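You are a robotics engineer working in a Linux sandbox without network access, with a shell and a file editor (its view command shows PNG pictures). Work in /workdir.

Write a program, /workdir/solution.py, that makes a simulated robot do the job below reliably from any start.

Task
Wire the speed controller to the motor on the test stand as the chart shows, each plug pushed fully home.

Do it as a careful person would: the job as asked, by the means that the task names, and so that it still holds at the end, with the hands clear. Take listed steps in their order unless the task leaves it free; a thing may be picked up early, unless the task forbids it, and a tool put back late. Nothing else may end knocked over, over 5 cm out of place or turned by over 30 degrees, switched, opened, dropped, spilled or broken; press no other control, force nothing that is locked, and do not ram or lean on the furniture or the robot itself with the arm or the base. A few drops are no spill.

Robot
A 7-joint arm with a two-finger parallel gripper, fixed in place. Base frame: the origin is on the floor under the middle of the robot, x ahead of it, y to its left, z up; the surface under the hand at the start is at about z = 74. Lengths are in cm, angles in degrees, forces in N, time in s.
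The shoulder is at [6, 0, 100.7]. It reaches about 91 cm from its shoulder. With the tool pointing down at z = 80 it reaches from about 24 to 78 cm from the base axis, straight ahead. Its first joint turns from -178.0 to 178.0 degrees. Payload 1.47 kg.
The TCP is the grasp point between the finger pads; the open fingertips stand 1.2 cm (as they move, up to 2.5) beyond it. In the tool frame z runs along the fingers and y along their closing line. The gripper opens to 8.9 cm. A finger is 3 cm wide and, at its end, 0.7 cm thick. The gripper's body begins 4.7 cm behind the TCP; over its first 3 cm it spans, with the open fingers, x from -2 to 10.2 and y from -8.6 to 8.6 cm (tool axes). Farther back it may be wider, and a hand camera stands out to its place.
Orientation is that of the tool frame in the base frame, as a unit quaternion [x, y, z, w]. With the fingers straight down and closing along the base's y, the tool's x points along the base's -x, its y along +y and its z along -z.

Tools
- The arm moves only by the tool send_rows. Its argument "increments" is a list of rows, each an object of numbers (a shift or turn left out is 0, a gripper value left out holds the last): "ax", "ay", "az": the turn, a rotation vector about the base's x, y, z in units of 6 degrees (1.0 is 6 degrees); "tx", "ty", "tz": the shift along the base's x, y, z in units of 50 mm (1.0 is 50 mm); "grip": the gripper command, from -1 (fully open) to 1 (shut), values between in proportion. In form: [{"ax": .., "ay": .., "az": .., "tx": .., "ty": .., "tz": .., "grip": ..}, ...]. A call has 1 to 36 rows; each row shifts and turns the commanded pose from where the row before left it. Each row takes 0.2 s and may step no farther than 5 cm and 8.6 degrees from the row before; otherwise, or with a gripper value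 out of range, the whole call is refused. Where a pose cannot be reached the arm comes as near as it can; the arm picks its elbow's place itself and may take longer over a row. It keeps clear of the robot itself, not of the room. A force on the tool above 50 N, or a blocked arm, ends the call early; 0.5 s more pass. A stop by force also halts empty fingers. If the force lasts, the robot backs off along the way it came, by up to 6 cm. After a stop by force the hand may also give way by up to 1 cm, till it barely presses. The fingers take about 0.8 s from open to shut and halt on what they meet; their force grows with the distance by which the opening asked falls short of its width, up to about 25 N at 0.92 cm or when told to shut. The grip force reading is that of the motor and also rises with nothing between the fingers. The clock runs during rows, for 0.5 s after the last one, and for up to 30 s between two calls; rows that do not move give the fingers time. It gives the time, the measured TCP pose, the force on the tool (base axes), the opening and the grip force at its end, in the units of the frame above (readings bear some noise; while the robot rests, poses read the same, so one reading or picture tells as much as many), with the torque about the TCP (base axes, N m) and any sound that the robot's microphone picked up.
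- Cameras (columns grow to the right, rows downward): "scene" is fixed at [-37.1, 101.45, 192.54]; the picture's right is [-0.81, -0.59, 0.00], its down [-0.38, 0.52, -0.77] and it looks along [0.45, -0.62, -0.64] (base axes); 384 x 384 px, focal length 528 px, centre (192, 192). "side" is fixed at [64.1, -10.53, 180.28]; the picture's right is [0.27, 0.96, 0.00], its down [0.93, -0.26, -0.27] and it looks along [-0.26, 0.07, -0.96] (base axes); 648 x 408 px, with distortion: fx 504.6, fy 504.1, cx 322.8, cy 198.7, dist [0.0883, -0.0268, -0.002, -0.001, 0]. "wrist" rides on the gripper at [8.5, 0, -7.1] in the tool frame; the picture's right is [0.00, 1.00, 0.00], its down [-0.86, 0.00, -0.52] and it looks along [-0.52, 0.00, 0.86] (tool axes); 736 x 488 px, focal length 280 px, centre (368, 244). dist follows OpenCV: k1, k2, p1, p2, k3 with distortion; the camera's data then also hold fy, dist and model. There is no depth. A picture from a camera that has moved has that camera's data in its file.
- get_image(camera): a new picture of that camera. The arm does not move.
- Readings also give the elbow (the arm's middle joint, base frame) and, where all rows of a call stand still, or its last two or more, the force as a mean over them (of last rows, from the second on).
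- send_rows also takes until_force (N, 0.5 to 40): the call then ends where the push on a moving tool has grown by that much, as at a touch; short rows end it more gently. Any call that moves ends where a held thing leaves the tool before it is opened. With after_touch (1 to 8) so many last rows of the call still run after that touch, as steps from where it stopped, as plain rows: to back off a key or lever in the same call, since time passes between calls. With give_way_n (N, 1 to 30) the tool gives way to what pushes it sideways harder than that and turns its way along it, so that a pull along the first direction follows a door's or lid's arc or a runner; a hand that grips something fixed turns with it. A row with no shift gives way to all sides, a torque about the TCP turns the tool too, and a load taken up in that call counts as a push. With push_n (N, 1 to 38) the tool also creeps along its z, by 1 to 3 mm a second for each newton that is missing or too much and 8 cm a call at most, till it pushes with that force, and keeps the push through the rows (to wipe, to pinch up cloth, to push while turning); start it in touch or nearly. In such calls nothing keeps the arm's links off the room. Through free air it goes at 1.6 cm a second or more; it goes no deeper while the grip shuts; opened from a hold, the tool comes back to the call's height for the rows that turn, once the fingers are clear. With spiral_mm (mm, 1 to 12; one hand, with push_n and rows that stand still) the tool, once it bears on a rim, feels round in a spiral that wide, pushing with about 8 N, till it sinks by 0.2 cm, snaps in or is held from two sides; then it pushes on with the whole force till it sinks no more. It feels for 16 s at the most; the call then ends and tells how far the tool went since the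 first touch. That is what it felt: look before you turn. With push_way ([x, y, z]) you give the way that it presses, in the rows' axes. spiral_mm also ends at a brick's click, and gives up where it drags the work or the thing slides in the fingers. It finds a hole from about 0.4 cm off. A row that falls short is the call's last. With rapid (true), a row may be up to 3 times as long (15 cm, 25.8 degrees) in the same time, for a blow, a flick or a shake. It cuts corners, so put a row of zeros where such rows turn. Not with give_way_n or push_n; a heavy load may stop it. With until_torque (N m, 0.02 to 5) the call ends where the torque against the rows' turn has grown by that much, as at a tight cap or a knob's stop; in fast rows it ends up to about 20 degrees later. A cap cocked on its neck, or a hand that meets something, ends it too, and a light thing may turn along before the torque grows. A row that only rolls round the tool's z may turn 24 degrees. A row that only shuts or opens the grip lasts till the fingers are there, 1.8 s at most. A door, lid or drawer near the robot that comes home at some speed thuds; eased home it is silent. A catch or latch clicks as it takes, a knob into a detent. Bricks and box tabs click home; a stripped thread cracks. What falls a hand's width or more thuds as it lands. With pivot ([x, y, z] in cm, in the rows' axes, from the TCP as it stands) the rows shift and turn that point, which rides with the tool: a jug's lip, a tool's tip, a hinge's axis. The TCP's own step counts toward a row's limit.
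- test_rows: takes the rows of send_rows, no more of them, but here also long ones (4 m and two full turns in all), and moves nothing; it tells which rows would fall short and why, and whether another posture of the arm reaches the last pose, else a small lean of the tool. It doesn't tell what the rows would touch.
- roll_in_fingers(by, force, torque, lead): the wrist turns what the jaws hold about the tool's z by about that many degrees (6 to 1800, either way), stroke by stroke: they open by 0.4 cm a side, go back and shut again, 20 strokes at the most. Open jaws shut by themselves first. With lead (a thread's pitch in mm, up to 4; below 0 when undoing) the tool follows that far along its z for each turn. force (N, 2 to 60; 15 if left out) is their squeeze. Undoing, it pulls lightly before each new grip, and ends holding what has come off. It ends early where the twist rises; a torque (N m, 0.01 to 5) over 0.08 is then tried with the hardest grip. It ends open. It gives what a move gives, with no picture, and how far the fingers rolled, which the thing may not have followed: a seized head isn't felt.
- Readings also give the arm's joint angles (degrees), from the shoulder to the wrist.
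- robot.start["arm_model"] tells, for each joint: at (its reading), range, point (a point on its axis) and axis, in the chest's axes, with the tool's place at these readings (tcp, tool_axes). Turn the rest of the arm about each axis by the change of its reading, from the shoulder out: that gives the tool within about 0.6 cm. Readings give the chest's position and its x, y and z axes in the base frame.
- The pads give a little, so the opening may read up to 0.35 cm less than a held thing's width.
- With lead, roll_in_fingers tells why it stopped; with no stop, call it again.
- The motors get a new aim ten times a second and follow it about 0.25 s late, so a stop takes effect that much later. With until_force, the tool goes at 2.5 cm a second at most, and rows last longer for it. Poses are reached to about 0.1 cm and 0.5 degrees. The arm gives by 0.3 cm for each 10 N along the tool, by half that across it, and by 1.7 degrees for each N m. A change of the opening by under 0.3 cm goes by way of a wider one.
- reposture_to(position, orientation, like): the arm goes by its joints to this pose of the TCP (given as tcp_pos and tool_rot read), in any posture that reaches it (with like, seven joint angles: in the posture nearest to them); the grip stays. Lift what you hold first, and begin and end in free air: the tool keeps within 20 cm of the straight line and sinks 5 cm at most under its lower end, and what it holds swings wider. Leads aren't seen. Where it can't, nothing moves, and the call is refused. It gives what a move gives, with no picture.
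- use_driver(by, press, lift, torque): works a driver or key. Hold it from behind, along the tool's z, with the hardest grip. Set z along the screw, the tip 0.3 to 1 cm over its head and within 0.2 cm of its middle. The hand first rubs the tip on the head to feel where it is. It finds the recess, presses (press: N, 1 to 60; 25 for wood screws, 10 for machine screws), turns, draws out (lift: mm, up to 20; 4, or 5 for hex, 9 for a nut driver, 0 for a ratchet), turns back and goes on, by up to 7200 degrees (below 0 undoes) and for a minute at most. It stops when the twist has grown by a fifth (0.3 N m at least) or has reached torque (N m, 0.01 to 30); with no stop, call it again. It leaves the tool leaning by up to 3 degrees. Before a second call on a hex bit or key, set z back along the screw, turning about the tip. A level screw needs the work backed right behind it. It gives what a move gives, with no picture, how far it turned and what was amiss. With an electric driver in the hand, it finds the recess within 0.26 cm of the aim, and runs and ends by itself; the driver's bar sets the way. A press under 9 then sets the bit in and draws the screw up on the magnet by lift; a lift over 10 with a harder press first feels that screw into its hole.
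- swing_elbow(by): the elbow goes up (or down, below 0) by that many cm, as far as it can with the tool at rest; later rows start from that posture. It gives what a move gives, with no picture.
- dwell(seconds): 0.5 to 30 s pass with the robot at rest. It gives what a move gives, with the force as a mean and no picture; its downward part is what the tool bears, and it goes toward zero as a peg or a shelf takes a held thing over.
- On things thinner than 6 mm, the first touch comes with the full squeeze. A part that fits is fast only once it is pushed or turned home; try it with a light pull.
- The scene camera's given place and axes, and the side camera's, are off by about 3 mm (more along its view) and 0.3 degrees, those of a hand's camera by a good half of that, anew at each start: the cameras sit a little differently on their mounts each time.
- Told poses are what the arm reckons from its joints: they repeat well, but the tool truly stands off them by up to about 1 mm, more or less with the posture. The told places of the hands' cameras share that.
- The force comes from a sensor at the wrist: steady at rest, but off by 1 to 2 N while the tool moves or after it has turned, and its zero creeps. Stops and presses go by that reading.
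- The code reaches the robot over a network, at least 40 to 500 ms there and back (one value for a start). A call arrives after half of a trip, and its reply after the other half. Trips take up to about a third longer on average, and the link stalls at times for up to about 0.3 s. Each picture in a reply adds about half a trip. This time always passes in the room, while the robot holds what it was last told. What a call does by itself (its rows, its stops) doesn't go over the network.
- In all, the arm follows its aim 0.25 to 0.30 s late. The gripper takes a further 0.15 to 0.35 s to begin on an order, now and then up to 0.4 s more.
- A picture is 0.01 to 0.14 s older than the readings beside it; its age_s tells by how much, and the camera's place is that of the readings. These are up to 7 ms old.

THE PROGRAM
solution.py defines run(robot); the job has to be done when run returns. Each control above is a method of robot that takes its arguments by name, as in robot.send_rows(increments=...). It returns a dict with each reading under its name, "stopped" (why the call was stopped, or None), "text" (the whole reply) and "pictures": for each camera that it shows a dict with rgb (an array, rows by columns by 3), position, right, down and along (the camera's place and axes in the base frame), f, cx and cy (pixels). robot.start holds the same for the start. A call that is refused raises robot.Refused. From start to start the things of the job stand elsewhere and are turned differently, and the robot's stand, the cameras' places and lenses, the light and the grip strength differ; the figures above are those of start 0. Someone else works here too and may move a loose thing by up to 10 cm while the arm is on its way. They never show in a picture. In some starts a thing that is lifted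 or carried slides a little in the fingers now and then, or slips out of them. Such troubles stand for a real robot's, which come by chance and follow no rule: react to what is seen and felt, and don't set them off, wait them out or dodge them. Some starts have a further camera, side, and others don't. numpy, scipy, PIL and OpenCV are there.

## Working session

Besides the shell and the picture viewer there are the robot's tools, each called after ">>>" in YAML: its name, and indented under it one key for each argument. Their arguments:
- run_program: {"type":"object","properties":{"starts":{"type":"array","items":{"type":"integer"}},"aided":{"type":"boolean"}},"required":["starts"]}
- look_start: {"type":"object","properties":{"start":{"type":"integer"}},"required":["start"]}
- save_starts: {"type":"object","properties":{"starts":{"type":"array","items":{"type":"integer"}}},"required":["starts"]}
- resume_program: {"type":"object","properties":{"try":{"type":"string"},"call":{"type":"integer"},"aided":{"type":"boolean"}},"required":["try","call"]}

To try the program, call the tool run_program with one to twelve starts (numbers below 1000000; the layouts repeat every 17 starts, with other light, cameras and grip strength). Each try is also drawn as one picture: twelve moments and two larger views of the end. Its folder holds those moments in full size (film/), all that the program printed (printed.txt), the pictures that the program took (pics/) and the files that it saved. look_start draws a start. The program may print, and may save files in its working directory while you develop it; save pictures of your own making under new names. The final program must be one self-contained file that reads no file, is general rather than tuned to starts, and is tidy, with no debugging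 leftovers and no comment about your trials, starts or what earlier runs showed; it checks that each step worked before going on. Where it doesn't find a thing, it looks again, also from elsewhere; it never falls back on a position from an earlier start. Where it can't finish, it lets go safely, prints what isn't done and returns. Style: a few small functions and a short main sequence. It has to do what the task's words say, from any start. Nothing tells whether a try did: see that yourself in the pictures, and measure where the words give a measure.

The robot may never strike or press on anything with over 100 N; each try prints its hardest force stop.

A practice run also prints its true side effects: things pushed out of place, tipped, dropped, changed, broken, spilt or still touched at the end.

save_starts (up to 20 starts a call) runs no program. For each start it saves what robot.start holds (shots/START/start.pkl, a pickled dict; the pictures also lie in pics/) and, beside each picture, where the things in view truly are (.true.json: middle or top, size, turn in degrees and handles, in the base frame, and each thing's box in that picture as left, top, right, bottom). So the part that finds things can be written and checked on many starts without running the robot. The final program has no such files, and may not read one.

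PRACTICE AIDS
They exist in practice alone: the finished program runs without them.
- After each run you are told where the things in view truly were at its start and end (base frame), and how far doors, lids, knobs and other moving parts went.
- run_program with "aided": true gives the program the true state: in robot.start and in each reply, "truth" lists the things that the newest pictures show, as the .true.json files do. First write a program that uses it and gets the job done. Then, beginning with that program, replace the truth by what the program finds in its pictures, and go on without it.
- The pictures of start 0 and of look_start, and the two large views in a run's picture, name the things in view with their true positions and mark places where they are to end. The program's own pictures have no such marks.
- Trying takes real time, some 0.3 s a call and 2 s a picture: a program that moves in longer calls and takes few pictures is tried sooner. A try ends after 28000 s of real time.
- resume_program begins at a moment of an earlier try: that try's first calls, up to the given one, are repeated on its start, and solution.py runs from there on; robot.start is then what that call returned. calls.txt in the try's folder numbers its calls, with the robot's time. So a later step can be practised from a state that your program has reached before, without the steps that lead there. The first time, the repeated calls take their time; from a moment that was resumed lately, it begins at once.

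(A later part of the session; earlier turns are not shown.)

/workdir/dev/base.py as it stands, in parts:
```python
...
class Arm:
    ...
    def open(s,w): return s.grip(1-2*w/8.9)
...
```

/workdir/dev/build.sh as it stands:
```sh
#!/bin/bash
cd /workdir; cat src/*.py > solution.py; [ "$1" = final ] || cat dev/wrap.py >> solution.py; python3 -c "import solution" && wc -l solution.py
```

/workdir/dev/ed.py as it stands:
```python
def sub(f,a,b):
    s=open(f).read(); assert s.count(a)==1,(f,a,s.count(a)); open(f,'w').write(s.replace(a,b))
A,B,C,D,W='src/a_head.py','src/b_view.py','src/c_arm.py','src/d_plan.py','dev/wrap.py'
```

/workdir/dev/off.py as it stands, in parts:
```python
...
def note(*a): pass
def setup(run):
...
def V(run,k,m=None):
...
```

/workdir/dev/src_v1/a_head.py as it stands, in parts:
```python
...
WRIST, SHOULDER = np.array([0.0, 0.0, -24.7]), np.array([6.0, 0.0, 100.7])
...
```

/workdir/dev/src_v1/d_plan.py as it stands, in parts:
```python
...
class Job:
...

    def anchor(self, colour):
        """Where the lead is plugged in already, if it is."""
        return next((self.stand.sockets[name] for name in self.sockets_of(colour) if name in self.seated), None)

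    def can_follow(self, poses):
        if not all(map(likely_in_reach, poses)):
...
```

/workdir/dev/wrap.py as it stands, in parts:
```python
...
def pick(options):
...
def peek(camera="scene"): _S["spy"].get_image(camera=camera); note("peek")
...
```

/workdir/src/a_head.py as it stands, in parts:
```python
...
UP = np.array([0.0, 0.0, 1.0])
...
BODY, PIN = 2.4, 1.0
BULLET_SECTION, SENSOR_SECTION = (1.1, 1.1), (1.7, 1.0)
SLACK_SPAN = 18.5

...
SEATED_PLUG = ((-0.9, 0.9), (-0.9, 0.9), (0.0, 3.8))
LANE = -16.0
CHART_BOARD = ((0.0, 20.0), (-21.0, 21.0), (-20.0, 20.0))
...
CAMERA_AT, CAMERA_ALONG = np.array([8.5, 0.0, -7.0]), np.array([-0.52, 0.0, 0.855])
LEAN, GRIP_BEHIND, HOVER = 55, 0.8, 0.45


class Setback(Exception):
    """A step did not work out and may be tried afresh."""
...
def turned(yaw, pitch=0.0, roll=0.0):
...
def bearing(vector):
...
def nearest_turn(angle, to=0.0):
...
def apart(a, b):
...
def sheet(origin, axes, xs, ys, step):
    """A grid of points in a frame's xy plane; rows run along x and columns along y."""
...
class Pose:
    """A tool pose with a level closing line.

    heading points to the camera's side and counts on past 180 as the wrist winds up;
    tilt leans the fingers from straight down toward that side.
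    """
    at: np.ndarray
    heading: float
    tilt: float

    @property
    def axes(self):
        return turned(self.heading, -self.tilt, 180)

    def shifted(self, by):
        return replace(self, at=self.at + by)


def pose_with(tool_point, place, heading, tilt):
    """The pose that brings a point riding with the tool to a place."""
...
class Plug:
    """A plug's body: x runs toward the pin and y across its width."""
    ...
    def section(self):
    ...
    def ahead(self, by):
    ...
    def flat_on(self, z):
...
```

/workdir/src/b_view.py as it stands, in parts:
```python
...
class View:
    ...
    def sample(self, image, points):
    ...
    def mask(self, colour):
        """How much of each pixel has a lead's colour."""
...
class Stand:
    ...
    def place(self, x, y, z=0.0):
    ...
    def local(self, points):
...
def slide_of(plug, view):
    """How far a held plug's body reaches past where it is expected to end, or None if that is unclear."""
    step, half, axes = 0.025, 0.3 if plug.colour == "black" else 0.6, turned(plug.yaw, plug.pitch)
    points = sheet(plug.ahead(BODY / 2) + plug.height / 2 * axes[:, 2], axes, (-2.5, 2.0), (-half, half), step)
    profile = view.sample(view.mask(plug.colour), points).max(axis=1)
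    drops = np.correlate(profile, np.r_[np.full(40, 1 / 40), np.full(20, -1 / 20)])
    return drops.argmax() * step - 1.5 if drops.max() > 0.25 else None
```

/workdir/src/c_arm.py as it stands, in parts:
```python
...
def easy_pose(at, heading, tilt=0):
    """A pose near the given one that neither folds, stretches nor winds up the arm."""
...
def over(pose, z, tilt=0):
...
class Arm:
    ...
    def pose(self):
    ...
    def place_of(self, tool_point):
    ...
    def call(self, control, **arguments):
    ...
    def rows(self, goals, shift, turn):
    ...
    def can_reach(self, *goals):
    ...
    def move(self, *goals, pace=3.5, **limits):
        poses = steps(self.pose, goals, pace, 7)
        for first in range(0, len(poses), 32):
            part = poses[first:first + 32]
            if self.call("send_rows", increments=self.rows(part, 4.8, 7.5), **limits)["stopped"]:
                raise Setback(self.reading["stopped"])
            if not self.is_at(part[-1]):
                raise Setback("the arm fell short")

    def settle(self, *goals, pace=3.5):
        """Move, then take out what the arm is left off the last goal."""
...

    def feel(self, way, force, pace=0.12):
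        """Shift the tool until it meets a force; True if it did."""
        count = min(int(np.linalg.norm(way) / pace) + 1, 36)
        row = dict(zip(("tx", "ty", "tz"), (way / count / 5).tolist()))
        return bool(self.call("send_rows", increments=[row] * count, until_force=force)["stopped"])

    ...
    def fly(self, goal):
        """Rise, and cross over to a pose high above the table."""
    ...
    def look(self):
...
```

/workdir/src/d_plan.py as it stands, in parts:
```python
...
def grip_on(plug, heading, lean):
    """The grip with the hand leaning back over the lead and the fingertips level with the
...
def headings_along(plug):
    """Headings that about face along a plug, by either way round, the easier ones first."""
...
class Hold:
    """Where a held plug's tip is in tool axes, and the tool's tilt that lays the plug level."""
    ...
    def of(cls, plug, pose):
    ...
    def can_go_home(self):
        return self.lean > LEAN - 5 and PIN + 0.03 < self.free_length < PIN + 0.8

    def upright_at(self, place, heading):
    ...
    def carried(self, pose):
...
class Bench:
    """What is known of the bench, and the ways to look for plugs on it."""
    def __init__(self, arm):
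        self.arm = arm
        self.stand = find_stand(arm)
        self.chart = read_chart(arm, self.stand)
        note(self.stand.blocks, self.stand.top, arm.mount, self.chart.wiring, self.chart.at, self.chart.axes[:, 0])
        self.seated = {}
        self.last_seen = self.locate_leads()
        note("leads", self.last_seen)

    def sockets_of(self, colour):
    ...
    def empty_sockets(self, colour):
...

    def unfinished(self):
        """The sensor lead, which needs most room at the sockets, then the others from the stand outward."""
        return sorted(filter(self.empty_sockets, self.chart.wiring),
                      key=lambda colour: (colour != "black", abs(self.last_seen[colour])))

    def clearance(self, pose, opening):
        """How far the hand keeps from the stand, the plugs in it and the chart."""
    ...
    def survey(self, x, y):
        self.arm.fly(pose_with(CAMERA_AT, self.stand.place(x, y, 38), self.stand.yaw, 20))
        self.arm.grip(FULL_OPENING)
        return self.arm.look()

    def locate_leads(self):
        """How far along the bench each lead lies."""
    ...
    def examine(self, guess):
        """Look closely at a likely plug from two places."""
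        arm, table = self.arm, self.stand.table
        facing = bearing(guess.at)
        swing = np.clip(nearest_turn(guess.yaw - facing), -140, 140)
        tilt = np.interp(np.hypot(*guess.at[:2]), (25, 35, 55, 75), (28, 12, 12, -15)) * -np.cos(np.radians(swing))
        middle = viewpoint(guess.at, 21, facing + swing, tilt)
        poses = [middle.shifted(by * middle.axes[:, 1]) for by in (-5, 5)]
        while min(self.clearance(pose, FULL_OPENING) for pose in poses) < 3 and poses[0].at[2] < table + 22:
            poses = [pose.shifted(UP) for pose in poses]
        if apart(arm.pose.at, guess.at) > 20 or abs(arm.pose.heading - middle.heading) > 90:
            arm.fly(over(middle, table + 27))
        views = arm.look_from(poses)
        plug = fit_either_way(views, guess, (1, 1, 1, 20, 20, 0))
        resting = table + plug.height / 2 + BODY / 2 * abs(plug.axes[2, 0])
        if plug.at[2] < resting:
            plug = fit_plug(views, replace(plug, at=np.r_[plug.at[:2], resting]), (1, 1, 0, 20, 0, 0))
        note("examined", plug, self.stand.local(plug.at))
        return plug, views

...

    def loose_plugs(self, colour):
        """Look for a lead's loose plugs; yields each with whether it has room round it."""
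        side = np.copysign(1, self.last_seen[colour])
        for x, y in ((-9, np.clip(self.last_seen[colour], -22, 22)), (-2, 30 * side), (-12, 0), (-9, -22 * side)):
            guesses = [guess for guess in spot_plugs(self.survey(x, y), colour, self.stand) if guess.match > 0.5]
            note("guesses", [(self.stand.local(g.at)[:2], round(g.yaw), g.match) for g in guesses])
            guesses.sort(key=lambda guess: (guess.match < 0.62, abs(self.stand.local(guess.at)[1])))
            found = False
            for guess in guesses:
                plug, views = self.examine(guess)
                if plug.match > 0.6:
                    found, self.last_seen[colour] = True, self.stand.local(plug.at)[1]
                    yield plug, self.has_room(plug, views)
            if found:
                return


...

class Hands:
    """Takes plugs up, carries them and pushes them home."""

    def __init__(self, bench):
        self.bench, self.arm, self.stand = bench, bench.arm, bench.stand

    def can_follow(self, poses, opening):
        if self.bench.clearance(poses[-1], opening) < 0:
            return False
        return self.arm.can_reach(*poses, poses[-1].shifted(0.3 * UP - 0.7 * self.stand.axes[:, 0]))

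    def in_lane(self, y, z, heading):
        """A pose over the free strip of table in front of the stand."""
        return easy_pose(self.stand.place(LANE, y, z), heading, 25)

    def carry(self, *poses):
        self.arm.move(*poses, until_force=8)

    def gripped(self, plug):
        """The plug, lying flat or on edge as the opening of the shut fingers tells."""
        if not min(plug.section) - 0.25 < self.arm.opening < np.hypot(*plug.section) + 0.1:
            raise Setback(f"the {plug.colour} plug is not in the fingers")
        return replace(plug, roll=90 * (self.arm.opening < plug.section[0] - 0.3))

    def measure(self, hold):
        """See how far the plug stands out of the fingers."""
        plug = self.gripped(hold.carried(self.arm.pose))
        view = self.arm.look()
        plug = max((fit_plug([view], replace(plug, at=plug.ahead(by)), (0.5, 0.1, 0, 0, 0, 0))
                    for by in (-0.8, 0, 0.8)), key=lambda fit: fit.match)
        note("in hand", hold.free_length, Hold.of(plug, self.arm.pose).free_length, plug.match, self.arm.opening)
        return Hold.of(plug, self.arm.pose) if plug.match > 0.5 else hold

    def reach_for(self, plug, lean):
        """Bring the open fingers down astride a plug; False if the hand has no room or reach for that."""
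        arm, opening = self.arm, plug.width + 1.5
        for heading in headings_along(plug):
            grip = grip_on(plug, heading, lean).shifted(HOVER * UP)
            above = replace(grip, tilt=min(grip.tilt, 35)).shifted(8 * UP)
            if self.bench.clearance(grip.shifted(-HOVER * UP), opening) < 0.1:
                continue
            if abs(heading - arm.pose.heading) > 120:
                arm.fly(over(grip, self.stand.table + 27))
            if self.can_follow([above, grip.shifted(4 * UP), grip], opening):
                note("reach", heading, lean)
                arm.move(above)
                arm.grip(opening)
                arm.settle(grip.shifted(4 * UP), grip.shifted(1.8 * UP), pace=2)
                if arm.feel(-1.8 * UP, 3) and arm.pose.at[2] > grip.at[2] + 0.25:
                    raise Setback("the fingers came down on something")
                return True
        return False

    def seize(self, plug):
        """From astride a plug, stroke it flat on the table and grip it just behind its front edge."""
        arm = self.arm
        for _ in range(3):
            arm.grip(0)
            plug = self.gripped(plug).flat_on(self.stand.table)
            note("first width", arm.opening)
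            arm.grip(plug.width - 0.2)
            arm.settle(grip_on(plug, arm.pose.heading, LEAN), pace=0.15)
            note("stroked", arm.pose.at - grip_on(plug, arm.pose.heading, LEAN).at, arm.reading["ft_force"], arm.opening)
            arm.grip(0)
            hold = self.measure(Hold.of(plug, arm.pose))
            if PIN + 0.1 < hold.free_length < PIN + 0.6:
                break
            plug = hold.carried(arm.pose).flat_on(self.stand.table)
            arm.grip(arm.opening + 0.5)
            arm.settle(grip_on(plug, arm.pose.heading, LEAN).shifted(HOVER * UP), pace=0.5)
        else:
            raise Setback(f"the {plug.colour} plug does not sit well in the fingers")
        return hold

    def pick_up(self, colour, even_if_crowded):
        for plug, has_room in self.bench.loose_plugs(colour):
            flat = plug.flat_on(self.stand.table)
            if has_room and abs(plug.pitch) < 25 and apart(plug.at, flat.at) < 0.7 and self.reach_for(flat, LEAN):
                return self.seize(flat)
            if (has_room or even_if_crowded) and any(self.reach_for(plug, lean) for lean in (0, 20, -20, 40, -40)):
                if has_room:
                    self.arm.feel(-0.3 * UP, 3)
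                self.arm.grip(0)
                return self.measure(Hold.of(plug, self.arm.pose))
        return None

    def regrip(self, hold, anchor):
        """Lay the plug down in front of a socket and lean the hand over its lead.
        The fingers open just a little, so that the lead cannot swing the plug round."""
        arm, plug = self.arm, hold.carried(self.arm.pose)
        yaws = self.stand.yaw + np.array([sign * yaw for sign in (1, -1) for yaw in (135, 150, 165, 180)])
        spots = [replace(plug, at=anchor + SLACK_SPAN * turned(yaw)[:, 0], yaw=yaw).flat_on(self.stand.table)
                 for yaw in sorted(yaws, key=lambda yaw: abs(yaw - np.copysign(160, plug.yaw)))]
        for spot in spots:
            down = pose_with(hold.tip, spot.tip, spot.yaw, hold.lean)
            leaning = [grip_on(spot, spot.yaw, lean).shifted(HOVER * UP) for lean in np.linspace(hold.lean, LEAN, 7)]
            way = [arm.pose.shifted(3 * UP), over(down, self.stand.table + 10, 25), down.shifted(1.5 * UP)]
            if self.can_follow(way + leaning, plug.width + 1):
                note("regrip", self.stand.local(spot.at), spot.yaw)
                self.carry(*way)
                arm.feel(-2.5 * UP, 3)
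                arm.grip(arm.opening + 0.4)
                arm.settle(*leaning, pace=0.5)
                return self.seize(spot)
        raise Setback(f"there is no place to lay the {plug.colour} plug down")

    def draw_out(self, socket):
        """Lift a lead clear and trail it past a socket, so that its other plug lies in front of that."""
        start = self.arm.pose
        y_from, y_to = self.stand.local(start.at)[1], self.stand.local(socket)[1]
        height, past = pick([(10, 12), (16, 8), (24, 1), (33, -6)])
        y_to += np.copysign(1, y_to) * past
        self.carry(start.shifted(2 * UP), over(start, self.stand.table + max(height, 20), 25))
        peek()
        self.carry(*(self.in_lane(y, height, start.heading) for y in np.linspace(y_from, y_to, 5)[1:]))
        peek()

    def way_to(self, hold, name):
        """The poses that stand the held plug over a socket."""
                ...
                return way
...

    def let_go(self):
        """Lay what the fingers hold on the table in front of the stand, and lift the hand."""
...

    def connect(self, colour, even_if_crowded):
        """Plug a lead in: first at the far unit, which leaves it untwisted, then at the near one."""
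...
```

```bash
cd /workdir && python3 - <<'E'
exec(open('dev/ed.py').read())
sub(B,'''    profile = view.sample(view.mask(plug.colour), points).max(axis=1)
''','''    image = -np.log(view.value + 8) if plug.colour == "black" else view.mask(plug.colour)
    profile = view.sample(image, points).max(axis=1)
''')
sub(A,'LEAN, GRIP_BEHIND, HOVER = 55, 0.8, 0.45\n','''SHOULDER, WRIST_BEHIND, WRIST_OFFSET = np.array([6.0, 0.0, 100.7]), 24.7, 7.6

# Grips: leans with which a plug can be stood upright, and leans that only serve to move it
PLUGGING_LEANS, MOVING_LEANS = (55, 48), (0, 20, -20, 40, -40)
GRIP_BEHIND, HOVER, SKIM = 0.87, 0.45, 0.15
''')
sub(A,'SLACK_SPAN = 18.5','SLACK_SPAN = (15.0, 19.5)')
sub(A,'LANE = -16.0','LANE = -14.0')
sub(A,'''    def shifted(self, by):''','''    @property
    def stretch(self):
        """How far the wrist joint is from the shoulder; the arm spans 14 to 65."""
        *across, along = (SHOULDER - self.at) @ self.axes
        return np.hypot(np.hypot(*across) - WRIST_OFFSET, along + WRIST_BEHIND)

    def shifted(self, by):''')
sub(D,'''        poses = [middle.shifted(by''','''        while middle.stretch < 24:
            middle = middle.shifted(turned(facing)[:, 0])
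        poses = [middle.shifted(by''')
sub(D,'return self.lean > LEAN - 5 and PIN + 0.03 < self.free_length < PIN + 0.8','return self.lean > min(PLUGGING_LEANS) - 3 and PIN < self.free_length < PIN + 0.8')
sub(D,'''        return self.arm.look()

    def locate''','''        self.overview = self.arm.look()
        return self.overview

    def locate''')
sub(D,'self.seated = {}','self.seated, self.overview = {}, None')
sub(D,'''            guesses.sort(key=lambda guess: (guess.match < 0.62, abs(self.stand.local(guess.at)[1])))
''','''            guesses.sort(key=lambda guess: (guess.match < 0.62, self.rank(guess)))
''')
sub(D,'''    def loose_plugs(''','''    def rank(self, plug):
        """Lower for the plug that twists its lead less by going first: the one nearer to the
        stand, or, as the sensor plugs make a quarter turn, the one that comes to the rear by it."""
        y = self.stand.local(plug.at)[1]
        return -y * np.sign(headings_along(plug)[0]) if plug.colour == "black" and OUTER else abs(y)

    def free_spots(self, plug, anchor):
        """Places to lay a plug for a plugging grip, those that are bare and disturb its lead least first."""
        def suits(spot):
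            grip, way = grip_on(spot, spot.yaw, PLUGGING_LEANS[0]), None if anchor is None else spot.at - anchor
            slack = way is None or (SLACK_SPAN[0] < np.hypot(*way[:2]) < SLACK_SPAN[1]
                                    and abs(nearest_turn(spot.yaw - bearing(way))) < 35)
            return (slack and abs(spot.yaw - bearing(spot.at)) < 160 and np.hypot(*spot.at[:2]) > 29
                    and 22 < grip.stretch < 62 and self.clearance(grip, 3) > 0.4)

        def cost(spot):
            foot, axes = spot.at - spot.height / 2 * UP, spot.axes
            return (apart(spot.ahead(-12), plug.ahead(-12)) + 0.6 * apart(spot.at, plug.at)
                    + abs(spot.yaw - plug.yaw) / 10
                    - 40 * view.sample(bare, sheet(foot, axes, (-3, 3), (-3, 3), 0.25)).mean()
                    + 200 * view.sample(others, sheet(foot, axes, (-8, 4), (-5, 5), 0.25)).mean())

        view, stand = self.overview, self.stand
        bare, others = view.bare(stand), sum(view.mask(other) for other in self.chart.wiring if other != plug.colour)
        spots = [replace(plug, at=stand.place(x, y), yaw=stand.yaw + yaw * side).flat_on(stand.table)
                 for x, y, yaw, side in product(range(-16, -3), range(-40, 41, 2), range(90, 211, 15), (-1, 1))]
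        return sorted(filter(suits, spots), key=cost)

    def loose_plugs(''')
s=open(D).read()
s=s[:s.index('class Hands:')]+'''class Hands:
    """Takes plugs up, carries them and pushes them home."""

    def __init__(self, bench):
        self.bench, self.arm, self.stand = bench, bench.arm, bench.stand

    def can_follow(self, poses, opening, spare_turn=5):
        last = poses[-1]
        beyond = replace(last, heading=last.heading + np.copysign(spare_turn, last.heading))
        return self.bench.clearance(last, opening) > 0 and 15 < last.stretch < 64 and self.arm.can_reach(*poses, beyond)

    def in_lane(self, y, z, heading):
        """A pose over the free strip of table in front of the stand."""
        return easy_pose(self.stand.place(LANE, y, z), heading, 20)

    def carry(self, *poses):
        self.arm.move(*poses, until_force=8)

    def gripped(self, plug):
        """The plug, lying flat or on edge as the opening of the shut fingers tells."""
        if not min(plug.section) - 0.25 < self.arm.opening < np.hypot(*plug.section) + 0.1:
            raise Setback(f"the {plug.colour} plug is not in the fingers")
        return replace(plug, roll=90 * (self.arm.opening < plug.section[0] - 0.3))

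    def measure(self, hold):
        """See how far the plug stands out of the fingers."""
        plug = self.gripped(hold.carried(self.arm.pose))
        slide = slide_of(plug, self.arm.look())
        note("in hand", hold.free_length, slide, self.arm.opening)
        return Hold.of(replace(plug, at=plug.ahead(slide or 0)), self.arm.pose)

    def reach_for(self, plug, lean):
        """Bring the open fingers down astride a plug; False if the hand has no room or reach for that."""
        arm, opening = self.arm, plug.width + 1.5
        for heading in headings_along(plug):
            grip = grip_on(plug, heading, lean)
            above = replace(grip, tilt=min(grip.tilt, 35)).shifted(8 * UP)
            if self.bench.clearance(grip, opening) < 0.1 or grip.stretch > 64:
                continue
            if abs(heading - arm.pose.heading) > 120:
                arm.fly(over(grip, self.stand.table + 27))
            if self.can_follow([above, grip.shifted(4 * UP), grip], opening):
                note("reach", heading, lean)
                arm.move(above)
                arm.grip(opening)
                arm.settle(grip.shifted(4.5 * UP), grip.shifted((HOVER + 1.6) * UP), pace=2)
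                if arm.feel(-1.6 * UP, 3) and arm.pose.at[2] > grip.at[2] + HOVER + 0.25:
                    raise Setback("the fingers came down on something")
                return True
        return False

    def stroke_flat(self, plug):
        """Shut the fingers on a plug, sliding them down it so that it comes to lie flat on the table."""
        arm = self.arm
        arm.grip(0)
        plug = self.gripped(plug).flat_on(self.stand.table)
        height = arm.pose.at[2] - grip_on(plug, plug.yaw, arm.pose.tilt).at[2]
        note("shut", arm.opening, height)
        if height > 2 * SKIM:
            arm.grip(plug.width - 0.2)
            arm.feel(-(height + 0.05) * UP, 10, 0.07)
            arm.grip(0)
        return self.measure(Hold.of(plug, arm.pose))

    def seize(self, plug):
        """From astride a plug, grip it squarely and just behind its front edge."""
        arm, hold = self.arm, self.stroke_flat(plug)
        for _ in range(3):
            square = arm.opening < hold.plug.width + 0.15
            if square and PIN + 0.05 < hold.free_length < PIN + 0.55:
                break
            plug = hold.carried(arm.pose).flat_on(self.stand.table)
            arm.grip(arm.opening + 0.4)
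            arm.edge(grip_on(plug, plug.yaw, arm.pose.tilt).shifted((SKIM if square else HOVER) * UP))
            hold = self.stroke_flat(plug)
        return hold

    def pick_up(self, colour, even_if_crowded):
        for plug, has_room in self.bench.loose_plugs(colour):
            flat = plug.flat_on(self.stand.table)
            lies_well = has_room and abs(plug.pitch) < 25 and apart(plug.at, flat.at) < 0.7
            if lies_well and any(self.reach_for(flat, lean) for lean in PLUGGING_LEANS):
                return self.seize(flat)
            if (has_room or even_if_crowded) and any(self.reach_for(plug, lean) for lean in MOVING_LEANS):
                if has_room:
                    self.arm.feel((SKIM - HOVER) * UP, 3)
                self.arm.grip(0)
                return Hold.of(self.gripped(plug), self.arm.pose)
        return None

    def regrip(self, hold):
        """Lay the plug on a free spot and lean the hand back over its lead.
        The fingers open just a little, so that the lead cannot swing the plug round."""
        arm, plug = self.arm, hold.carried(self.arm.pose)
        for spot in self.bench.free_spots(plug.flat_on(self.stand.table), self.bench.anchor(plug.colour))[:30]:
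            down = pose_with(hold.tip, spot.tip, spot.yaw, hold.lean)
            way = [arm.pose.shifted(max(down.at[2] + 7 - arm.pose.at[2], 0) * UP),
                   down.shifted(7 * UP), down.shifted(1.2 * UP)]
            leaning = [grip_on(spot, spot.yaw, lean).shifted(SKIM * UP)
                       for lean in np.linspace(hold.lean, PLUGGING_LEANS[0], 9)[1:]]
            if self.can_follow(way + leaning, plug.width + 1):
                note("regrip", self.stand.local(spot.at), spot.yaw)
                self.carry(*way)
                arm.feel(-2 * UP, 3)
                arm.grip(arm.opening + 0.35)
                arm.edge(arm.pose.shifted(SKIM * UP), *leaning)
                peek("wrist")
                return self.seize(spot)
        raise Setback(f"there is no place to lay the {plug.colour} plug down")

    def ferry(self, name, height, y_from=None):
        """Lift the held plug, and take it along the lane toward a socket."""
        start, y_to = self.arm.pose, self.stand.local(self.stand.sockets[name])[1]
        heading = self.stand.yaw + np.copysign(100 if "sensor" in name else 165, start.heading)
        lifted = over(replace(start, heading=heading), self.stand.table + height, 20)
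        ys = np.linspace(self.stand.local(lifted.at)[1], y_to, 5)[1:-1]
        self.carry(start.shifted(3 * UP), lifted, *(self.in_lane(y, 12, heading) for y in ys))

    def way_to(self, hold, name):
        """The poses that stand the held plug over a socket, or None."""
        socket, side = self.stand.sockets[name], np.copysign(1, self.arm.pose.heading)
        turns = (180, 165, 150, 195, 135, 120, 105)
        if hold.plug.colour == "black":
            turns = (180, 175) if hold.plug.on_edge else (90,)
        for sign, turn in product((side, -side), turns):
            heading = self.stand.yaw + sign * turn
            above, home = (hold.upright_at(socket + z * UP, heading) for z in (1.2, 0.3 - PIN))
            way = [self.in_lane(self.stand.local(self.arm.pose.at)[1], 13, heading),
                   replace(above, tilt=-20).shifted(3 * UP - 3 * self.stand.axes[:, 0]), above]
            if self.can_follow(way + [home], hold.plug.width, spare_turn=3):
                note("heading", heading, home.stretch)
                return way
        note("no way")
        return None

    def push_home(self, hold, name):
        """From over a socket, push the plug in and leave it; False if it did not snap home."""
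        arm, above = self.arm, self.arm.pose
        arm.feel(-2.4 * UP, 3, 0.1)
        sounds = arm.reading["text"]
        note("rim", arm.place_of(hold.tip) - self.stand.sockets[name])
        sounds += arm.call("send_rows", increments=[{}] * 10, push_n=15, spiral_mm=5, push_way=[0, 0, -1])["text"]
        note("pushed", name, arm.place_of(hold.tip) - self.stand.sockets[name], "snap" in sounds)
        if "snap" in sounds:
            self.bench.seated[name] = hold, arm.pose
            arm.grip(arm.opening + 0.8)
        else:
            peek("wrist")
            arm.move(above, pace=0.5)
        arm.move(*self.way_off(arm.pose), pace=1.5)
        return name in self.bench.seated

    def way_off(self, home):
        free = replace(home, tilt=home.tilt + 10).shifted(-4 * home.axes[:, 2])
        return [free, replace(free, tilt=5).shifted(6 * UP - 6 * self.stand.axes[:, 0])]

    def plug_in(self, hold, name, lift):
        for attempt in range(4):
            if attempt or not hold.can_go_home:
                hold = self.regrip(hold)
            self.ferry(name, lift)
            hold = self.measure(hold)
            way = hold.can_go_home and self.way_to(hold, name)
            if way:
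                self.arm.settle(*way, pace=1.5)
                if self.push_home(hold, name):
                    return
        raise Setback(f"the {hold.plug.colour} plug did not snap in")

    def unplug(self, name):
        """Pull a plug out again and lift its whole lead clear of the bench."""
        arm, (hold, home) = self.arm, self.bench.seated[name]
        free, clear = self.way_off(home)
        arm.fly(over(clear, self.stand.table + 27))
        arm.grip(hold.plug.width + 1.2)
        arm.settle(clear, free, home.shifted(0.1 * UP), pace=1.5)
        arm.grip(0)
        self.gripped(hold.plug)
        del self.bench.seated[name]
        arm.move(home.shifted(2.5 * UP), pace=0.2)
        y = self.stand.local(home.at)[1] + np.copysign(18, self.bench.last_seen[hold.plug.colour])
        self.carry(clear, over(clear, self.stand.table + 33), self.in_lane(y, 33, home.heading))
        return hold

    def connect(self, colour, even_if_crowded):
        """Plug in one more end of a lead.

        A motor lead starts at the near unit, which leaves its other plug lying free beside the
        stand. The sensor lead starts at the far one, as the hand leans over the near one's socket.
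        """
        bench, empty = self.bench, self.bench.empty_sockets(colour)
        note("=====", colour, len(empty))
        taken = [name for name in bench.sockets_of(colour) if name not in empty]
        hold = self.pick_up(colour, even_if_crowded or bool(taken))
        if hold:
            empty.sort(key=lambda name: apart(self.stand.sockets[name], self.arm.pose.at), reverse=colour == "black")
            self.plug_in(hold, empty[0], lift=11 if taken else 17)
        elif taken:
            self.plug_in(self.unplug(taken[0]), taken[0], lift=26)
        else:
            raise Setback(f"no {colour} plug was found that can be taken")


def run(robot):
    global OUTER
    OUTER = pick([0, 1])
    bench = Bench(Arm(robot))
    hands = Hands(bench)
    for lap in range(2):
        for colour in bench.unfinished():
            for _ in range(3 - lap):
                try:
                    if bench.empty_sockets(colour):
                        hands.connect(colour, even_if_crowded=lap > 0)
                except Setback as setback:
                    note("SETBACK", setback)
                    hands.let_go()
    bench.survey(-4, 0)
    print(len(bench.seated), "seated")
'''
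old=open(D).read()
lg=old[old.index('    def let_go(self):'):old.index('    def connect(self')]
s=s.replace('    def connect(self',lg+'    def connect(self')
open(D,'w').write(s)
sub(D,'''    def unfinished(''','''    def anchor(self, colour):
        """Where a lead is plugged in already, if it is."""
        return next((self.stand.sockets[name] for name in self.sockets_of(colour) if name in self.seated), None)

    def unfinished(''')
sub(D,', height, y_from=None)',', height)')
sub(C,'''    def feel(''','''    def edge(self, *goals):
        """Move in small steps close to the table."""
        self.move(*goals, pace=0.15, until_force=15)

    def feel(''')
sub(C,'self.rows(part, 4.8, 7.5)','self.rows(part, 4.9, 8.4)')
E
dev/build.sh; python3 - <<'E'
exec(open('dev/off.py').read())
st,m=setup('007_start12')
b=Bench.__new__(Bench); b.stand=st; b.seated={}
class C: at=st.place(24,0,13); axes=turned(0,30); wiring=dict(black=0,blue=0,yellow=0,orange=0)
b.chart=C; b.overview=V('007_start12',7)
for p,a in ((Plug('orange',st.place(-4.7,-34,.55),-194),None),(Plug('blue',st.place(-8,-18,.55),-140),st.sockets['motor','A']),(Plug('black',st.place(-8,5,.55),100),st.sockets['motor','sensor'])):
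    t=time.time(); S=b.free_spots(p,a); print(time.time()-t,len(S),[(st.local(s.at)[:2],round(s.yaw)) for s in S[:6]])
E
```

```text
1140 solution.py
1.4124445915222168 1773 [(array([ -9., -36.]), -135), (array([-11., -40.]), -135), (array([-10., -36.]), -135), (array([-11., -38.]), -135), (array([-10., -38.]), -135), (array([-11., -36.]), -135)]
0.456836462020874 29 [(array([-16., -16.]), -150), (array([-16., -14.]), -150), (array([-16., -12.]), -150), (array([-16., -14.]), -135), (array([-16., -16.]), -135), (array([-16., -10.]), -150)]
0.4605839252471924 32 [(array([-13.,   6.]), 105), (array([-13.,   8.]), 105), (array([-15.,   4.]), 120), (array([-15.,   2.]), 120), (array([-15.,   6.]), 120), (array([-16.,   2.]), 135)]
```

>>> run_program:
  starts: [0,1,2,3,4,5,7,9,10,11,12,13]
  aided: true

```text
start 0: the program ran to its end; ended at 1037 s after 488 calls; force stops 0; side effects: rig blue lead esc on the floor; picture: runs/008_start0/film.png
truly, at the start (base frame, cm): motor lead middle [41.4, -27.1, 74.3]; bullet plug middle [29.6, -24.8, 74.5], turned -91.0 degrees; bullet plug middle [29.5, -29.0, 74.5], turned -91.0 degrees; motor lead middle [43.6, 29.4, 74.3]; bullet plug middle [33.1, 35.5, 74.5], turned -112.0 degrees; bullet plug middle [31.9, 31.4, 74.5], turned -112.0 degrees; motor lead middle [54.1, -36.4, 74.3]; bullet plug middle [43.2, -41.4, 74.5], turned -55.0 degrees; bullet plug middle [45.6, -44.8, 74.5], turned -55.0 degrees; sensor lead middle [44.3, 19.8, 74.3]; sensor plug middle [32.6, 18.6, 74.5], turned -74.0 degrees; sensor plug middle [33.5, 14.5, 74.5], turned -72.0 degrees
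truly, at the end (base frame, cm): motor lead middle [27.8, -10.9, 1.9]; bullet plug middle [31.8, -23.0, 0.7], turned 156.0 degrees; bullet plug middle [12.7, -15.1, 5.2], turned 103.0 degrees; motor lead middle [44.2, -5.0, 81.7]; bullet plug middle [46.1, -15.6, 77.8], turned -178.0 degrees; bullet plug middle [38.2, -9.4, 74.9], turned -22.0 degrees; motor lead middle [46.3, -6.7, 84.7]; bullet plug middle [46.1, -18.9, 77.7], turned -91.0 degrees; bullet plug middle [46.1, 5.3, 77.7], turned 0.0 degrees; sensor lead middle [43.7, -8.0, 79.5]; sensor plug middle [46.1, 2.0, 77.8], turned -2.0 degrees; sensor plug middle [46.1, -9.1, 77.8], turned 180.0 degrees; wiring chart middle [71.3, -15.7, 87.3], turned -90.0 degrees
7 seated
pics 77 setbacks 6

start 1: the program ran to its end; ended at 1561 s after 732 calls; force stops 2, the hardest at 57 N; side effects: none; picture: runs/008_start1/film.png
truly, at the start (base frame, cm): motor lead middle [43.3, -17.8, 76.9]; bullet plug middle [32.3, -17.3, 74.5], turned -81.0 degrees; bullet plug middle [33.0, -21.5, 74.6], turned -81.0 degrees; motor lead middle [50.7, 34.0, 74.3]; bullet plug middle [41.7, 41.8, 74.5], turned -121.0 degrees; bullet plug middle [39.6, 38.2, 74.5], turned -121.0 degrees; motor lead middle [47.0, -35.8, 74.3]; bullet plug middle [35.1, -35.7, 74.5], turned -80.0 degrees; bullet plug middle [35.8, -39.8, 74.5], turned -80.0 degrees; sensor lead middle [53.7, 18.9, 74.3]; sensor plug middle [43.9, 25.7, 74.5], turned -114.0 degrees; sensor plug middle [42.2, 21.9, 74.5], turned -114.0 degrees; wiring chart middle [65.0, -11.3, 87.3], turned -89.0 degrees
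truly, at the end (base frame, cm): motor lead middle [41.0, -4.7, 82.3]; bullet plug middle [41.1, -12.3, 77.7], turned -89.0 degrees; bullet plug middle [41.2, 11.6, 78.2], turned -50.0 degrees; motor lead middle [41.4, -6.1, 79.0]; bullet plug middle [41.1, -15.5, 77.9], turned -178.0 degrees; bullet plug middle [43.5, -1.3, 75.4], turned -159.0 degrees; motor lead middle [45.7, -20.4, 80.0]; bullet plug middle [41.2, -18.9, 77.9], turned -92.0 degrees; bullet plug middle [38.6, -11.3, 80.2], turned 3.0 degrees; sensor lead middle [38.9, -8.6, 78.9]; sensor plug middle [41.2, -9.0, 77.8], turned -180.0 degrees; sensor plug middle [41.1, 2.0, 77.8], turned 180.0 degrees; wiring chart middle [65.0, -11.3, 87.3], turned -89.0 degrees
7 seated
pics 115 setbacks 6

start 2: the program ran to its end; ended at 1397 s after 617 calls; force stops 0; side effects: none; picture: runs/008_start2/film.png
truly, at the start (base frame, cm): motor lead middle [42.1, -23.5, 74.4]; bullet plug middle [33.1, -18.1, 74.5], turned -61.0 degrees; bullet plug middle [35.2, -21.8, 74.5], turned -61.0 degrees; motor lead middle [43.1, 18.9, 74.5]; bullet plug middle [32.3, 23.7, 74.5], turned -104.0 degrees; bullet plug middle [31.3, 19.6, 74.5], turned -104.0 degrees; motor lead middle [52.3, -42.8, 74.3]; bullet plug middle [40.6, -40.6, 74.5], turned -90.0 degrees; bullet plug middle [40.5, -44.8, 74.5], turned -90.0 degrees; sensor lead middle [55.3, 33.7, 74.3]; sensor plug middle [44.1, 29.6, 74.5], turned -59.0 degrees; sensor plug middle [46.2, 25.9, 74.5], turned -59.0 degrees; wiring chart middle [75.1, -9.9, 87.3], turned -104.0 degrees
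truly, at the end (base frame, cm): motor lead middle [44.6, -3.8, 80.1]; bullet plug middle [46.1, -12.4, 77.8], turned -87.0 degrees; bullet plug middle [46.1, 11.9, 77.7], turned -90.0 degrees; motor lead middle [43.2, -12.4, 81.0]; bullet plug middle [46.1, -15.6, 77.9], turned -179.0 degrees; bullet plug middle [34.0, -19.6, 74.9], turned -100.0 degrees; motor lead middle [47.7, -8.9, 83.9]; bullet plug middle [46.1, 5.3, 77.9], turned -93.0 degrees; bullet plug middle [46.1, -18.9, 77.8], turned -5.0 degrees; sensor lead middle [45.1, -6.1, 80.5]; sensor plug middle [46.1, 2.0, 77.8], turned -179.0 degrees; sensor plug middle [49.9, -7.7, 76.0], turned 40.0 degrees; wiring chart middle [75.1, -9.9, 87.3], turned -104.0 degrees
8 seated
pics 99 setbacks 5

start 3: the program ran to its end; ended at 1234 s after 535 calls; force stops 0; side effects: none; picture: runs/008_start3/film.png
truly, at the start (base frame, cm): motor lead middle [38.2, -43.3, 74.3]; bullet plug middle [27.8, -37.2, 74.5], turned -84.0 degrees; bullet plug middle [28.3, -41.4, 74.5], turned -84.0 degrees; motor lead middle [56.8, 28.5, 74.3]; bullet plug middle [44.8, 29.4, 74.5], turned -84.0 degrees; bullet plug middle [45.3, 25.2, 74.5], turned -84.0 degrees; motor lead middle [43.4, -51.8, 74.3]; bullet plug middle [33.2, -45.4, 74.6], turned -112.0 degrees; bullet plug middle [31.7, -49.3, 74.5], turned -112.0 degrees; sensor lead middle [41.4, 1.6, 74.3]; sensor plug middle [31.4, 0.2, 74.5], turned -100.0 degrees; sensor plug middle [30.7, -3.9, 74.5], turned -100.0 degrees; wiring chart middle [73.1, -20.5, 87.3], turned -104.0 degrees
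truly, at the end (base frame, cm): motor lead middle [44.1, -17.4, 78.4]; bullet plug middle [46.1, -27.3, 77.7], turned -89.0 degrees; bullet plug middle [46.1, -3.1, 77.7], turned -91.0 degrees; motor lead middle [46.0, -16.3, 80.7]; bullet plug middle [46.1, -30.6, 77.7], turned 165.0 degrees; bullet plug middle [46.1, -6.3, 77.7], turned -90.0 degrees; motor lead middle [42.5, -27.1, 79.8]; bullet plug middle [46.1, -33.9, 77.9], turned -80.0 degrees; bullet plug middle [31.5, -17.9, 75.0], turned -20.0 degrees; sensor lead middle [52.5, -20.3, 83.5]; sensor plug middle [46.1, -24.0, 77.8], turned -179.0 degrees; sensor plug middle [46.1, -13.0, 77.8], turned -179.0 degrees; wiring chart middle [73.1, -20.5, 87.3], turned -104.0 degrees
7 seated
pics 86 setbacks 4

start 4: the program ran to its end; ended at 980 s after 492 calls; force stops 0; side effects: none; picture: runs/008_start4/film.png
truly, at the start (base frame, cm): motor lead middle [44.1, -42.4, 74.6]; bullet plug middle [38.4, -32.5, 74.5], turned -97.0 degrees; bullet plug middle [37.9, -36.7, 74.6], turned -97.0 degrees; motor lead middle [45.0, 24.9, 74.3]; bullet plug middle [33.1, 25.5, 74.5], turned -83.0 degrees; bullet plug middle [33.6, 21.3, 74.5], turned -83.0 degrees; motor lead middle [44.6, -44.8, 74.3]; bullet plug middle [33.4, -48.8, 74.5], turned -60.0 degrees; bullet plug middle [35.4, -52.5, 74.5], turned -60.0 degrees; sensor lead middle [57.4, 5.8, 74.3]; sensor plug middle [45.9, 9.0, 74.5], turned -96.0 degrees; sensor plug middle [45.5, 4.9, 74.5], turned -96.0 degrees
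truly, at the end (base frame, cm): motor lead middle [40.0, -35.1, 74.7]; bullet plug middle [31.3, -28.2, 74.7], turned -74.0 degrees; bullet plug middle [33.2, -29.6, 74.6], turned -92.0 degrees; motor lead middle [44.1, -16.4, 81.1]; bullet plug middle [46.1, -30.7, 77.7], turned 165.0 degrees; bullet plug middle [46.1, -6.3, 77.7], turned -90.0 degrees; motor lead middle [44.6, -23.7, 80.4]; bullet plug middle [46.1, -33.9, 77.7], turned -91.0 degrees; bullet plug middle [46.1, -9.7, 77.7], turned 0.0 degrees; sensor lead middle [41.0, -20.8, 78.1]; sensor plug middle [46.2, -24.0, 77.8], turned 179.0 degrees; sensor plug middle [46.1, -13.0, 77.8], turned -179.0 degrees; wiring chart middle [76.4, -18.3, 87.3], turned -94.0 degrees
6 seated
pics 87 setbacks 5

start 5: the program ran to its end; ended at 1406 s after 676 calls; force stops 0; side effects: none; picture: runs/008_start5/film.png
truly, at the start (base frame, cm): motor lead middle [57.5, -32.9, 74.3]; bullet plug middle [47.2, -26.6, 74.5], turned -111.0 degrees; bullet plug middle [45.7, -30.5, 74.5], turned -111.0 degrees; motor lead middle [56.5, 37.5, 74.3]; bullet plug middle [44.6, 38.4, 74.5], turned -85.0 degrees; bullet plug middle [45.0, 34.3, 74.5], turned -85.0 degrees; motor lead middle [66.8, -39.8, 74.4]; bullet plug middle [56.9, -33.0, 74.6], turned -114.0 degrees; bullet plug middle [55.2, -36.9, 74.5], turned -114.0 degrees; sensor lead middle [63.7, 31.3, 74.3]; sensor plug middle [51.8, 32.2, 74.5], turned -84.0 degrees; sensor plug middle [52.2, 28.0, 74.5], turned -84.0 degrees
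truly, at the end (base frame, cm): motor lead middle [60.6, 2.6, 79.5]; bullet plug middle [61.1, -7.4, 77.8], turned -87.0 degrees; bullet plug middle [61.1, 16.9, 77.7], turned 0.0 degrees; motor lead middle [61.3, 3.4, 80.4]; bullet plug middle [61.2, -10.6, 77.9], turned -179.0 degrees; bullet plug middle [61.1, 13.6, 77.7], turned -87.0 degrees; motor lead middle [60.2, -4.9, 80.3]; bullet plug middle [61.1, 10.3, 77.8], turned 94.0 degrees; bullet plug middle [61.2, -14.0, 77.8], turned -87.0 degrees; sensor lead middle [57.9, 24.5, 74.3]; sensor plug middle [46.5, 27.9, 74.5], turned -99.0 degrees; sensor plug middle [46.4, 26.1, 74.5], turned -108.0 degrees; wiring chart middle [91.3, 2.1, 87.3], turned -80.0 degrees
6 seated
pics 135 setbacks 5

start 7: the program ran to its end; ended at 1213 s after 567 calls; force stops 0; side effects: none; picture: runs/008_start7/film.png
truly, at the start (base frame, cm): motor lead middle [56.0, -32.7, 74.6]; bullet plug middle [43.8, -33.9, 74.6], turned -59.0 degrees; bullet plug middle [46.0, -37.5, 74.5], turned -59.0 degrees; motor lead middle [53.2, 16.6, 74.3]; bullet plug middle [44.6, 24.8, 74.5], turned -123.0 degrees; bullet plug middle [42.3, 21.3, 74.5], turned -123.0 degrees; motor lead middle [45.0, -42.5, 74.3]; bullet plug middle [34.2, -37.4, 74.5], turned -105.0 degrees; bullet plug middle [33.1, -41.4, 74.5], turned -105.0 degrees; sensor lead middle [51.9, 2.8, 76.4]; sensor plug middle [41.1, 6.5, 74.5], turned -94.0 degrees; sensor plug middle [40.8, 2.3, 74.5], turned -94.0 degrees
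truly, at the end (base frame, cm): motor lead middle [52.5, -11.6, 79.5]; bullet plug middle [51.1, -22.3, 77.8], turned -89.0 degrees; bullet plug middle [51.1, 1.9, 77.8], turned -1.0 degrees; motor lead middle [51.1, -11.2, 81.3]; bullet plug middle [51.1, -25.6, 77.9], turned -179.0 degrees; bullet plug middle [51.1, -1.4, 77.7], turned -91.0 degrees; motor lead middle [50.8, -18.5, 80.5]; bullet plug middle [51.1, -28.9, 77.7], turned -89.0 degrees; bullet plug middle [51.1, -4.7, 77.7], turned 0.0 degrees; sensor lead middle [49.4, -13.5, 79.3]; sensor plug middle [51.1, -19.0, 77.8], turned 0.0 degrees; sensor plug middle [51.1, -7.9, 77.8], turned 1.0 degrees
8 seated
pics 90 setbacks 3

start 9: the program ran to its end; ended at 731 s after 354 calls; force stops 0; side effects: none; picture: runs/008_start9/film.png
truly, at the start (base frame, cm): motor lead middle [52.2, -38.7, 74.3]; bullet plug middle [43.2, -30.7, 74.5], turned -120.0 degrees; bullet plug middle [41.0, -34.5, 74.5], turned -125.0 degrees; motor lead middle [56.5, 42.0, 74.3]; bullet plug middle [45.1, 38.4, 74.5], turned -62.0 degrees; bullet plug middle [47.0, 34.7, 74.5], turned -62.0 degrees; motor lead middle [56.8, -48.4, 74.3]; bullet plug middle [45.3, -45.2, 74.5], turned -96.0 degrees; bullet plug middle [44.9, -48.8, 74.5], turned -95.0 degrees; sensor lead middle [39.8, 29.5, 74.3]; sensor plug middle [28.0, 27.0, 74.5], turned -64.0 degrees; sensor plug middle [29.9, 23.2, 74.5], turned -64.0 degrees
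truly, at the end (base frame, cm): motor lead middle [44.1, -2.4, 81.2]; bullet plug middle [46.1, -12.3, 77.7], turned -91.0 degrees; bullet plug middle [46.1, 11.9, 77.7], turned 1.0 degrees; motor lead middle [44.4, -1.3, 80.8]; bullet plug middle [46.1, -15.7, 77.7], turned -179.0 degrees; bullet plug middle [46.1, 8.6, 77.7], turned -90.0 degrees; motor lead middle [43.8, -8.7, 83.1]; bullet plug middle [46.1, -19.0, 77.7], turned -90.0 degrees; bullet plug middle [46.1, 5.4, 77.8], turned 0.0 degrees; sensor lead middle [41.9, -4.9, 79.5]; sensor plug middle [46.1, -9.0, 77.8], turned 178.0 degrees; sensor plug middle [46.1, 2.0, 77.8], turned -1.0 degrees; wiring chart middle [75.3, -3.4, 87.3], turned -103.0 degrees
8 seated
pics 54 setbacks 2

start 10: the program ran to its end; ended at 888 s after 374 calls; force stops 0; side effects: none; picture: runs/008_start10/film.png
truly, at the start (base frame, cm): motor lead middle [64.0, -31.5, 74.3]; bullet plug middle [52.3, -34.9, 74.5], turned -52.0 degrees; bullet plug middle [54.9, -38.2, 74.5], turned -52.0 degrees; motor lead middle [59.4, 25.9, 74.3]; bullet plug middle [49.4, 32.4, 74.5], turned -113.0 degrees; bullet plug middle [47.7, 28.6, 74.5], turned -113.0 degrees; motor lead middle [60.4, -56.6, 74.3]; bullet plug middle [51.0, -49.3, 74.5], turned -118.0 degrees; bullet plug middle [49.0, -53.0, 74.5], turned -118.0 degrees; sensor lead middle [55.6, 8.6, 75.6]; sensor plug middle [44.3, 11.3, 74.5], turned -88.0 degrees; sensor plug middle [44.4, 7.1, 74.5], turned -88.0 degrees
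truly, at the end (base frame, cm): motor lead middle [54.2, -7.2, 80.0]; bullet plug middle [56.1, -17.3, 77.7], turned -90.0 degrees; bullet plug middle [56.1, 6.9, 77.8], turned -2.0 degrees; motor lead middle [55.1, -6.6, 80.1]; bullet plug middle [56.1, -20.7, 77.7], turned -179.0 degrees; bullet plug middle [56.1, 3.6, 77.7], turned -90.0 degrees; motor lead middle [53.9, -13.6, 82.1]; bullet plug middle [56.0, -23.9, 77.8], turned -92.0 degrees; bullet plug middle [56.1, 0.3, 77.8], turned 0.0 degrees; sensor lead middle [53.0, -5.1, 78.7]; sensor plug middle [56.1, -14.0, 77.8], turned -180.0 degrees; sensor plug middle [56.1, -2.9, 77.8], turned 0.0 degrees; wiring chart middle [84.7, -14.1, 87.3], turned -85.0 degrees
8 seated
pics 59 setbacks 0

start 11: the program ran to its end; ended at 987 s after 427 calls; force stops 0; side effects: none; picture: runs/008_start11/film.png
truly, at the start (base frame, cm): motor lead middle [61.6, -47.2, 74.3]; bullet plug middle [50.4, -43.1, 74.5], turned -100.0 degrees; bullet plug middle [49.7, -47.3, 74.6], turned -100.0 degrees; motor lead middle [51.9, 22.6, 74.3]; bullet plug middle [41.7, 28.8, 74.5], turned -111.0 degrees; bullet plug middle [40.2, 24.9, 74.5], turned -111.0 degrees; motor lead middle [46.1, -48.7, 74.3]; bullet plug middle [34.3, -50.7, 74.5], turned -70.0 degrees; bullet plug middle [35.8, -54.6, 74.5], turned -70.0 degrees; sensor lead middle [44.5, 5.8, 74.3]; sensor plug middle [35.1, 5.1, 74.5], turned -110.0 degrees; sensor plug middle [33.7, 1.2, 74.5], turned -110.0 degrees
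truly, at the end (base frame, cm): motor lead middle [60.2, -47.4, 74.3]; bullet plug middle [50.2, -43.0, 74.5], turned -97.0 degrees; bullet plug middle [48.0, -44.8, 74.5], turned -109.0 degrees; motor lead middle [50.1, -11.4, 79.2]; bullet plug middle [51.1, -25.7, 77.8], turned -178.0 degrees; bullet plug middle [51.1, -1.3, 77.7], turned -91.0 degrees; motor lead middle [51.0, -18.5, 80.5]; bullet plug middle [51.1, -28.9, 77.7], turned -90.0 degrees; bullet plug middle [51.1, -4.7, 77.8], turned -1.0 degrees; sensor lead middle [49.1, -12.5, 79.1]; sensor plug middle [51.1, -8.0, 77.8], turned 1.0 degrees; sensor plug middle [51.2, -19.0, 77.8], turned -180.0 degrees; wiring chart middle [80.4, -16.1, 87.3], turned -91.0 degrees
6 seated
pics 71 setbacks 6

start 12: the program ran to its end; ended at 867 s after 401 calls; force stops 0; side effects: none; picture: runs/008_start12/film.png
truly, at the start (base frame, cm): motor lead middle [58.4, -30.1, 74.3]; bullet plug middle [46.4, -28.2, 74.5], turned -82.0 degrees; bullet plug middle [47.0, -32.3, 74.5], turned -82.0 degrees; motor lead middle [66.2, 43.4, 74.3]; bullet plug middle [55.3, 38.3, 74.5], turned -55.0 degrees; bullet plug middle [57.8, 34.9, 74.5], turned -55.0 degrees; motor lead middle [66.9, -47.1, 74.3]; bullet plug middle [55.9, -42.4, 74.5], turned -103.0 degrees; bullet plug middle [55.0, -46.5, 74.5], turned -103.0 degrees; sensor lead middle [72.9, 14.1, 74.3]; sensor plug middle [63.2, 21.0, 74.5], turned -115.0 degrees; sensor plug middle [61.3, 17.2, 74.5], turned -115.0 degrees
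truly, at the end (base frame, cm): motor lead middle [59.6, -6.8, 80.7]; bullet plug middle [61.1, -17.3, 77.7], turned -89.0 degrees; bullet plug middle [61.1, 6.9, 77.8], turned 0.0 degrees; motor lead middle [59.9, -5.3, 81.9]; bullet plug middle [61.1, -20.6, 77.7], turned -179.0 degrees; bullet plug middle [61.1, 3.7, 77.7], turned -90.0 degrees; motor lead middle [60.1, -14.7, 80.7]; bullet plug middle [61.2, -23.9, 77.9], turned -91.0 degrees; bullet plug middle [61.1, 0.3, 77.7], turned 91.0 degrees; sensor lead middle [57.4, -9.8, 79.5]; sensor plug middle [61.2, -14.0, 77.8], turned 178.0 degrees; sensor plug middle [61.1, -3.0, 77.8], turned 0.0 degrees; wiring chart middle [91.3, -10.2, 87.3], turned -82.0 degrees
8 seated
pics 66 setbacks 0

start 13: the program ran to its end; ended at 1067 s after 477 calls; force stops 0; side effects: none; picture: runs/008_start13/film.png
truly, at the start (base frame, cm): motor lead middle [51.2, -20.2, 74.3]; bullet plug middle [40.3, -16.3, 74.5], turned -62.0 degrees; bullet plug middle [42.3, -20.1, 74.5], turned -62.0 degrees; motor lead middle [47.7, 33.5, 74.3]; bullet plug middle [36.8, 34.2, 74.5], turned -102.0 degrees; bullet plug middle [36.0, 30.1, 74.5], turned -102.0 degrees; motor lead middle [64.3, -40.6, 74.3]; bullet plug middle [52.6, -38.3, 74.5], turned -91.0 degrees; bullet plug middle [52.5, -42.5, 74.5], turned -91.0 degrees; sensor lead middle [57.6, 24.6, 74.3]; sensor plug middle [47.8, 30.7, 74.5], turned -121.0 degrees; sensor plug middle [45.7, 27.1, 74.5], turned -121.0 degrees
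truly, at the end (base frame, cm): motor lead middle [49.0, 4.2, 79.9]; bullet plug middle [51.1, -7.3, 77.7], turned -91.0 degrees; bullet plug middle [51.1, 16.9, 77.7], turned -91.0 degrees; motor lead middle [49.1, 2.6, 79.2]; bullet plug middle [51.1, -10.6, 77.8], turned -177.0 degrees; bullet plug middle [51.1, 13.6, 77.7], turned -90.0 degrees; motor lead middle [51.1, -1.8, 85.3]; bullet plug middle [51.1, -13.9, 77.9], turned -93.0 degrees; bullet plug middle [51.1, 10.3, 77.9], turned 3.0 degrees; sensor lead middle [48.1, 1.9, 80.4]; sensor plug middle [51.1, -4.0, 77.8], turned 179.0 degrees; sensor plug middle [51.1, 7.0, 77.8], turned 0.0 degrees; wiring chart middle [80.6, 1.2, 87.3], turned -93.0 degrees
8 seated
pics 78 setbacks 3
```

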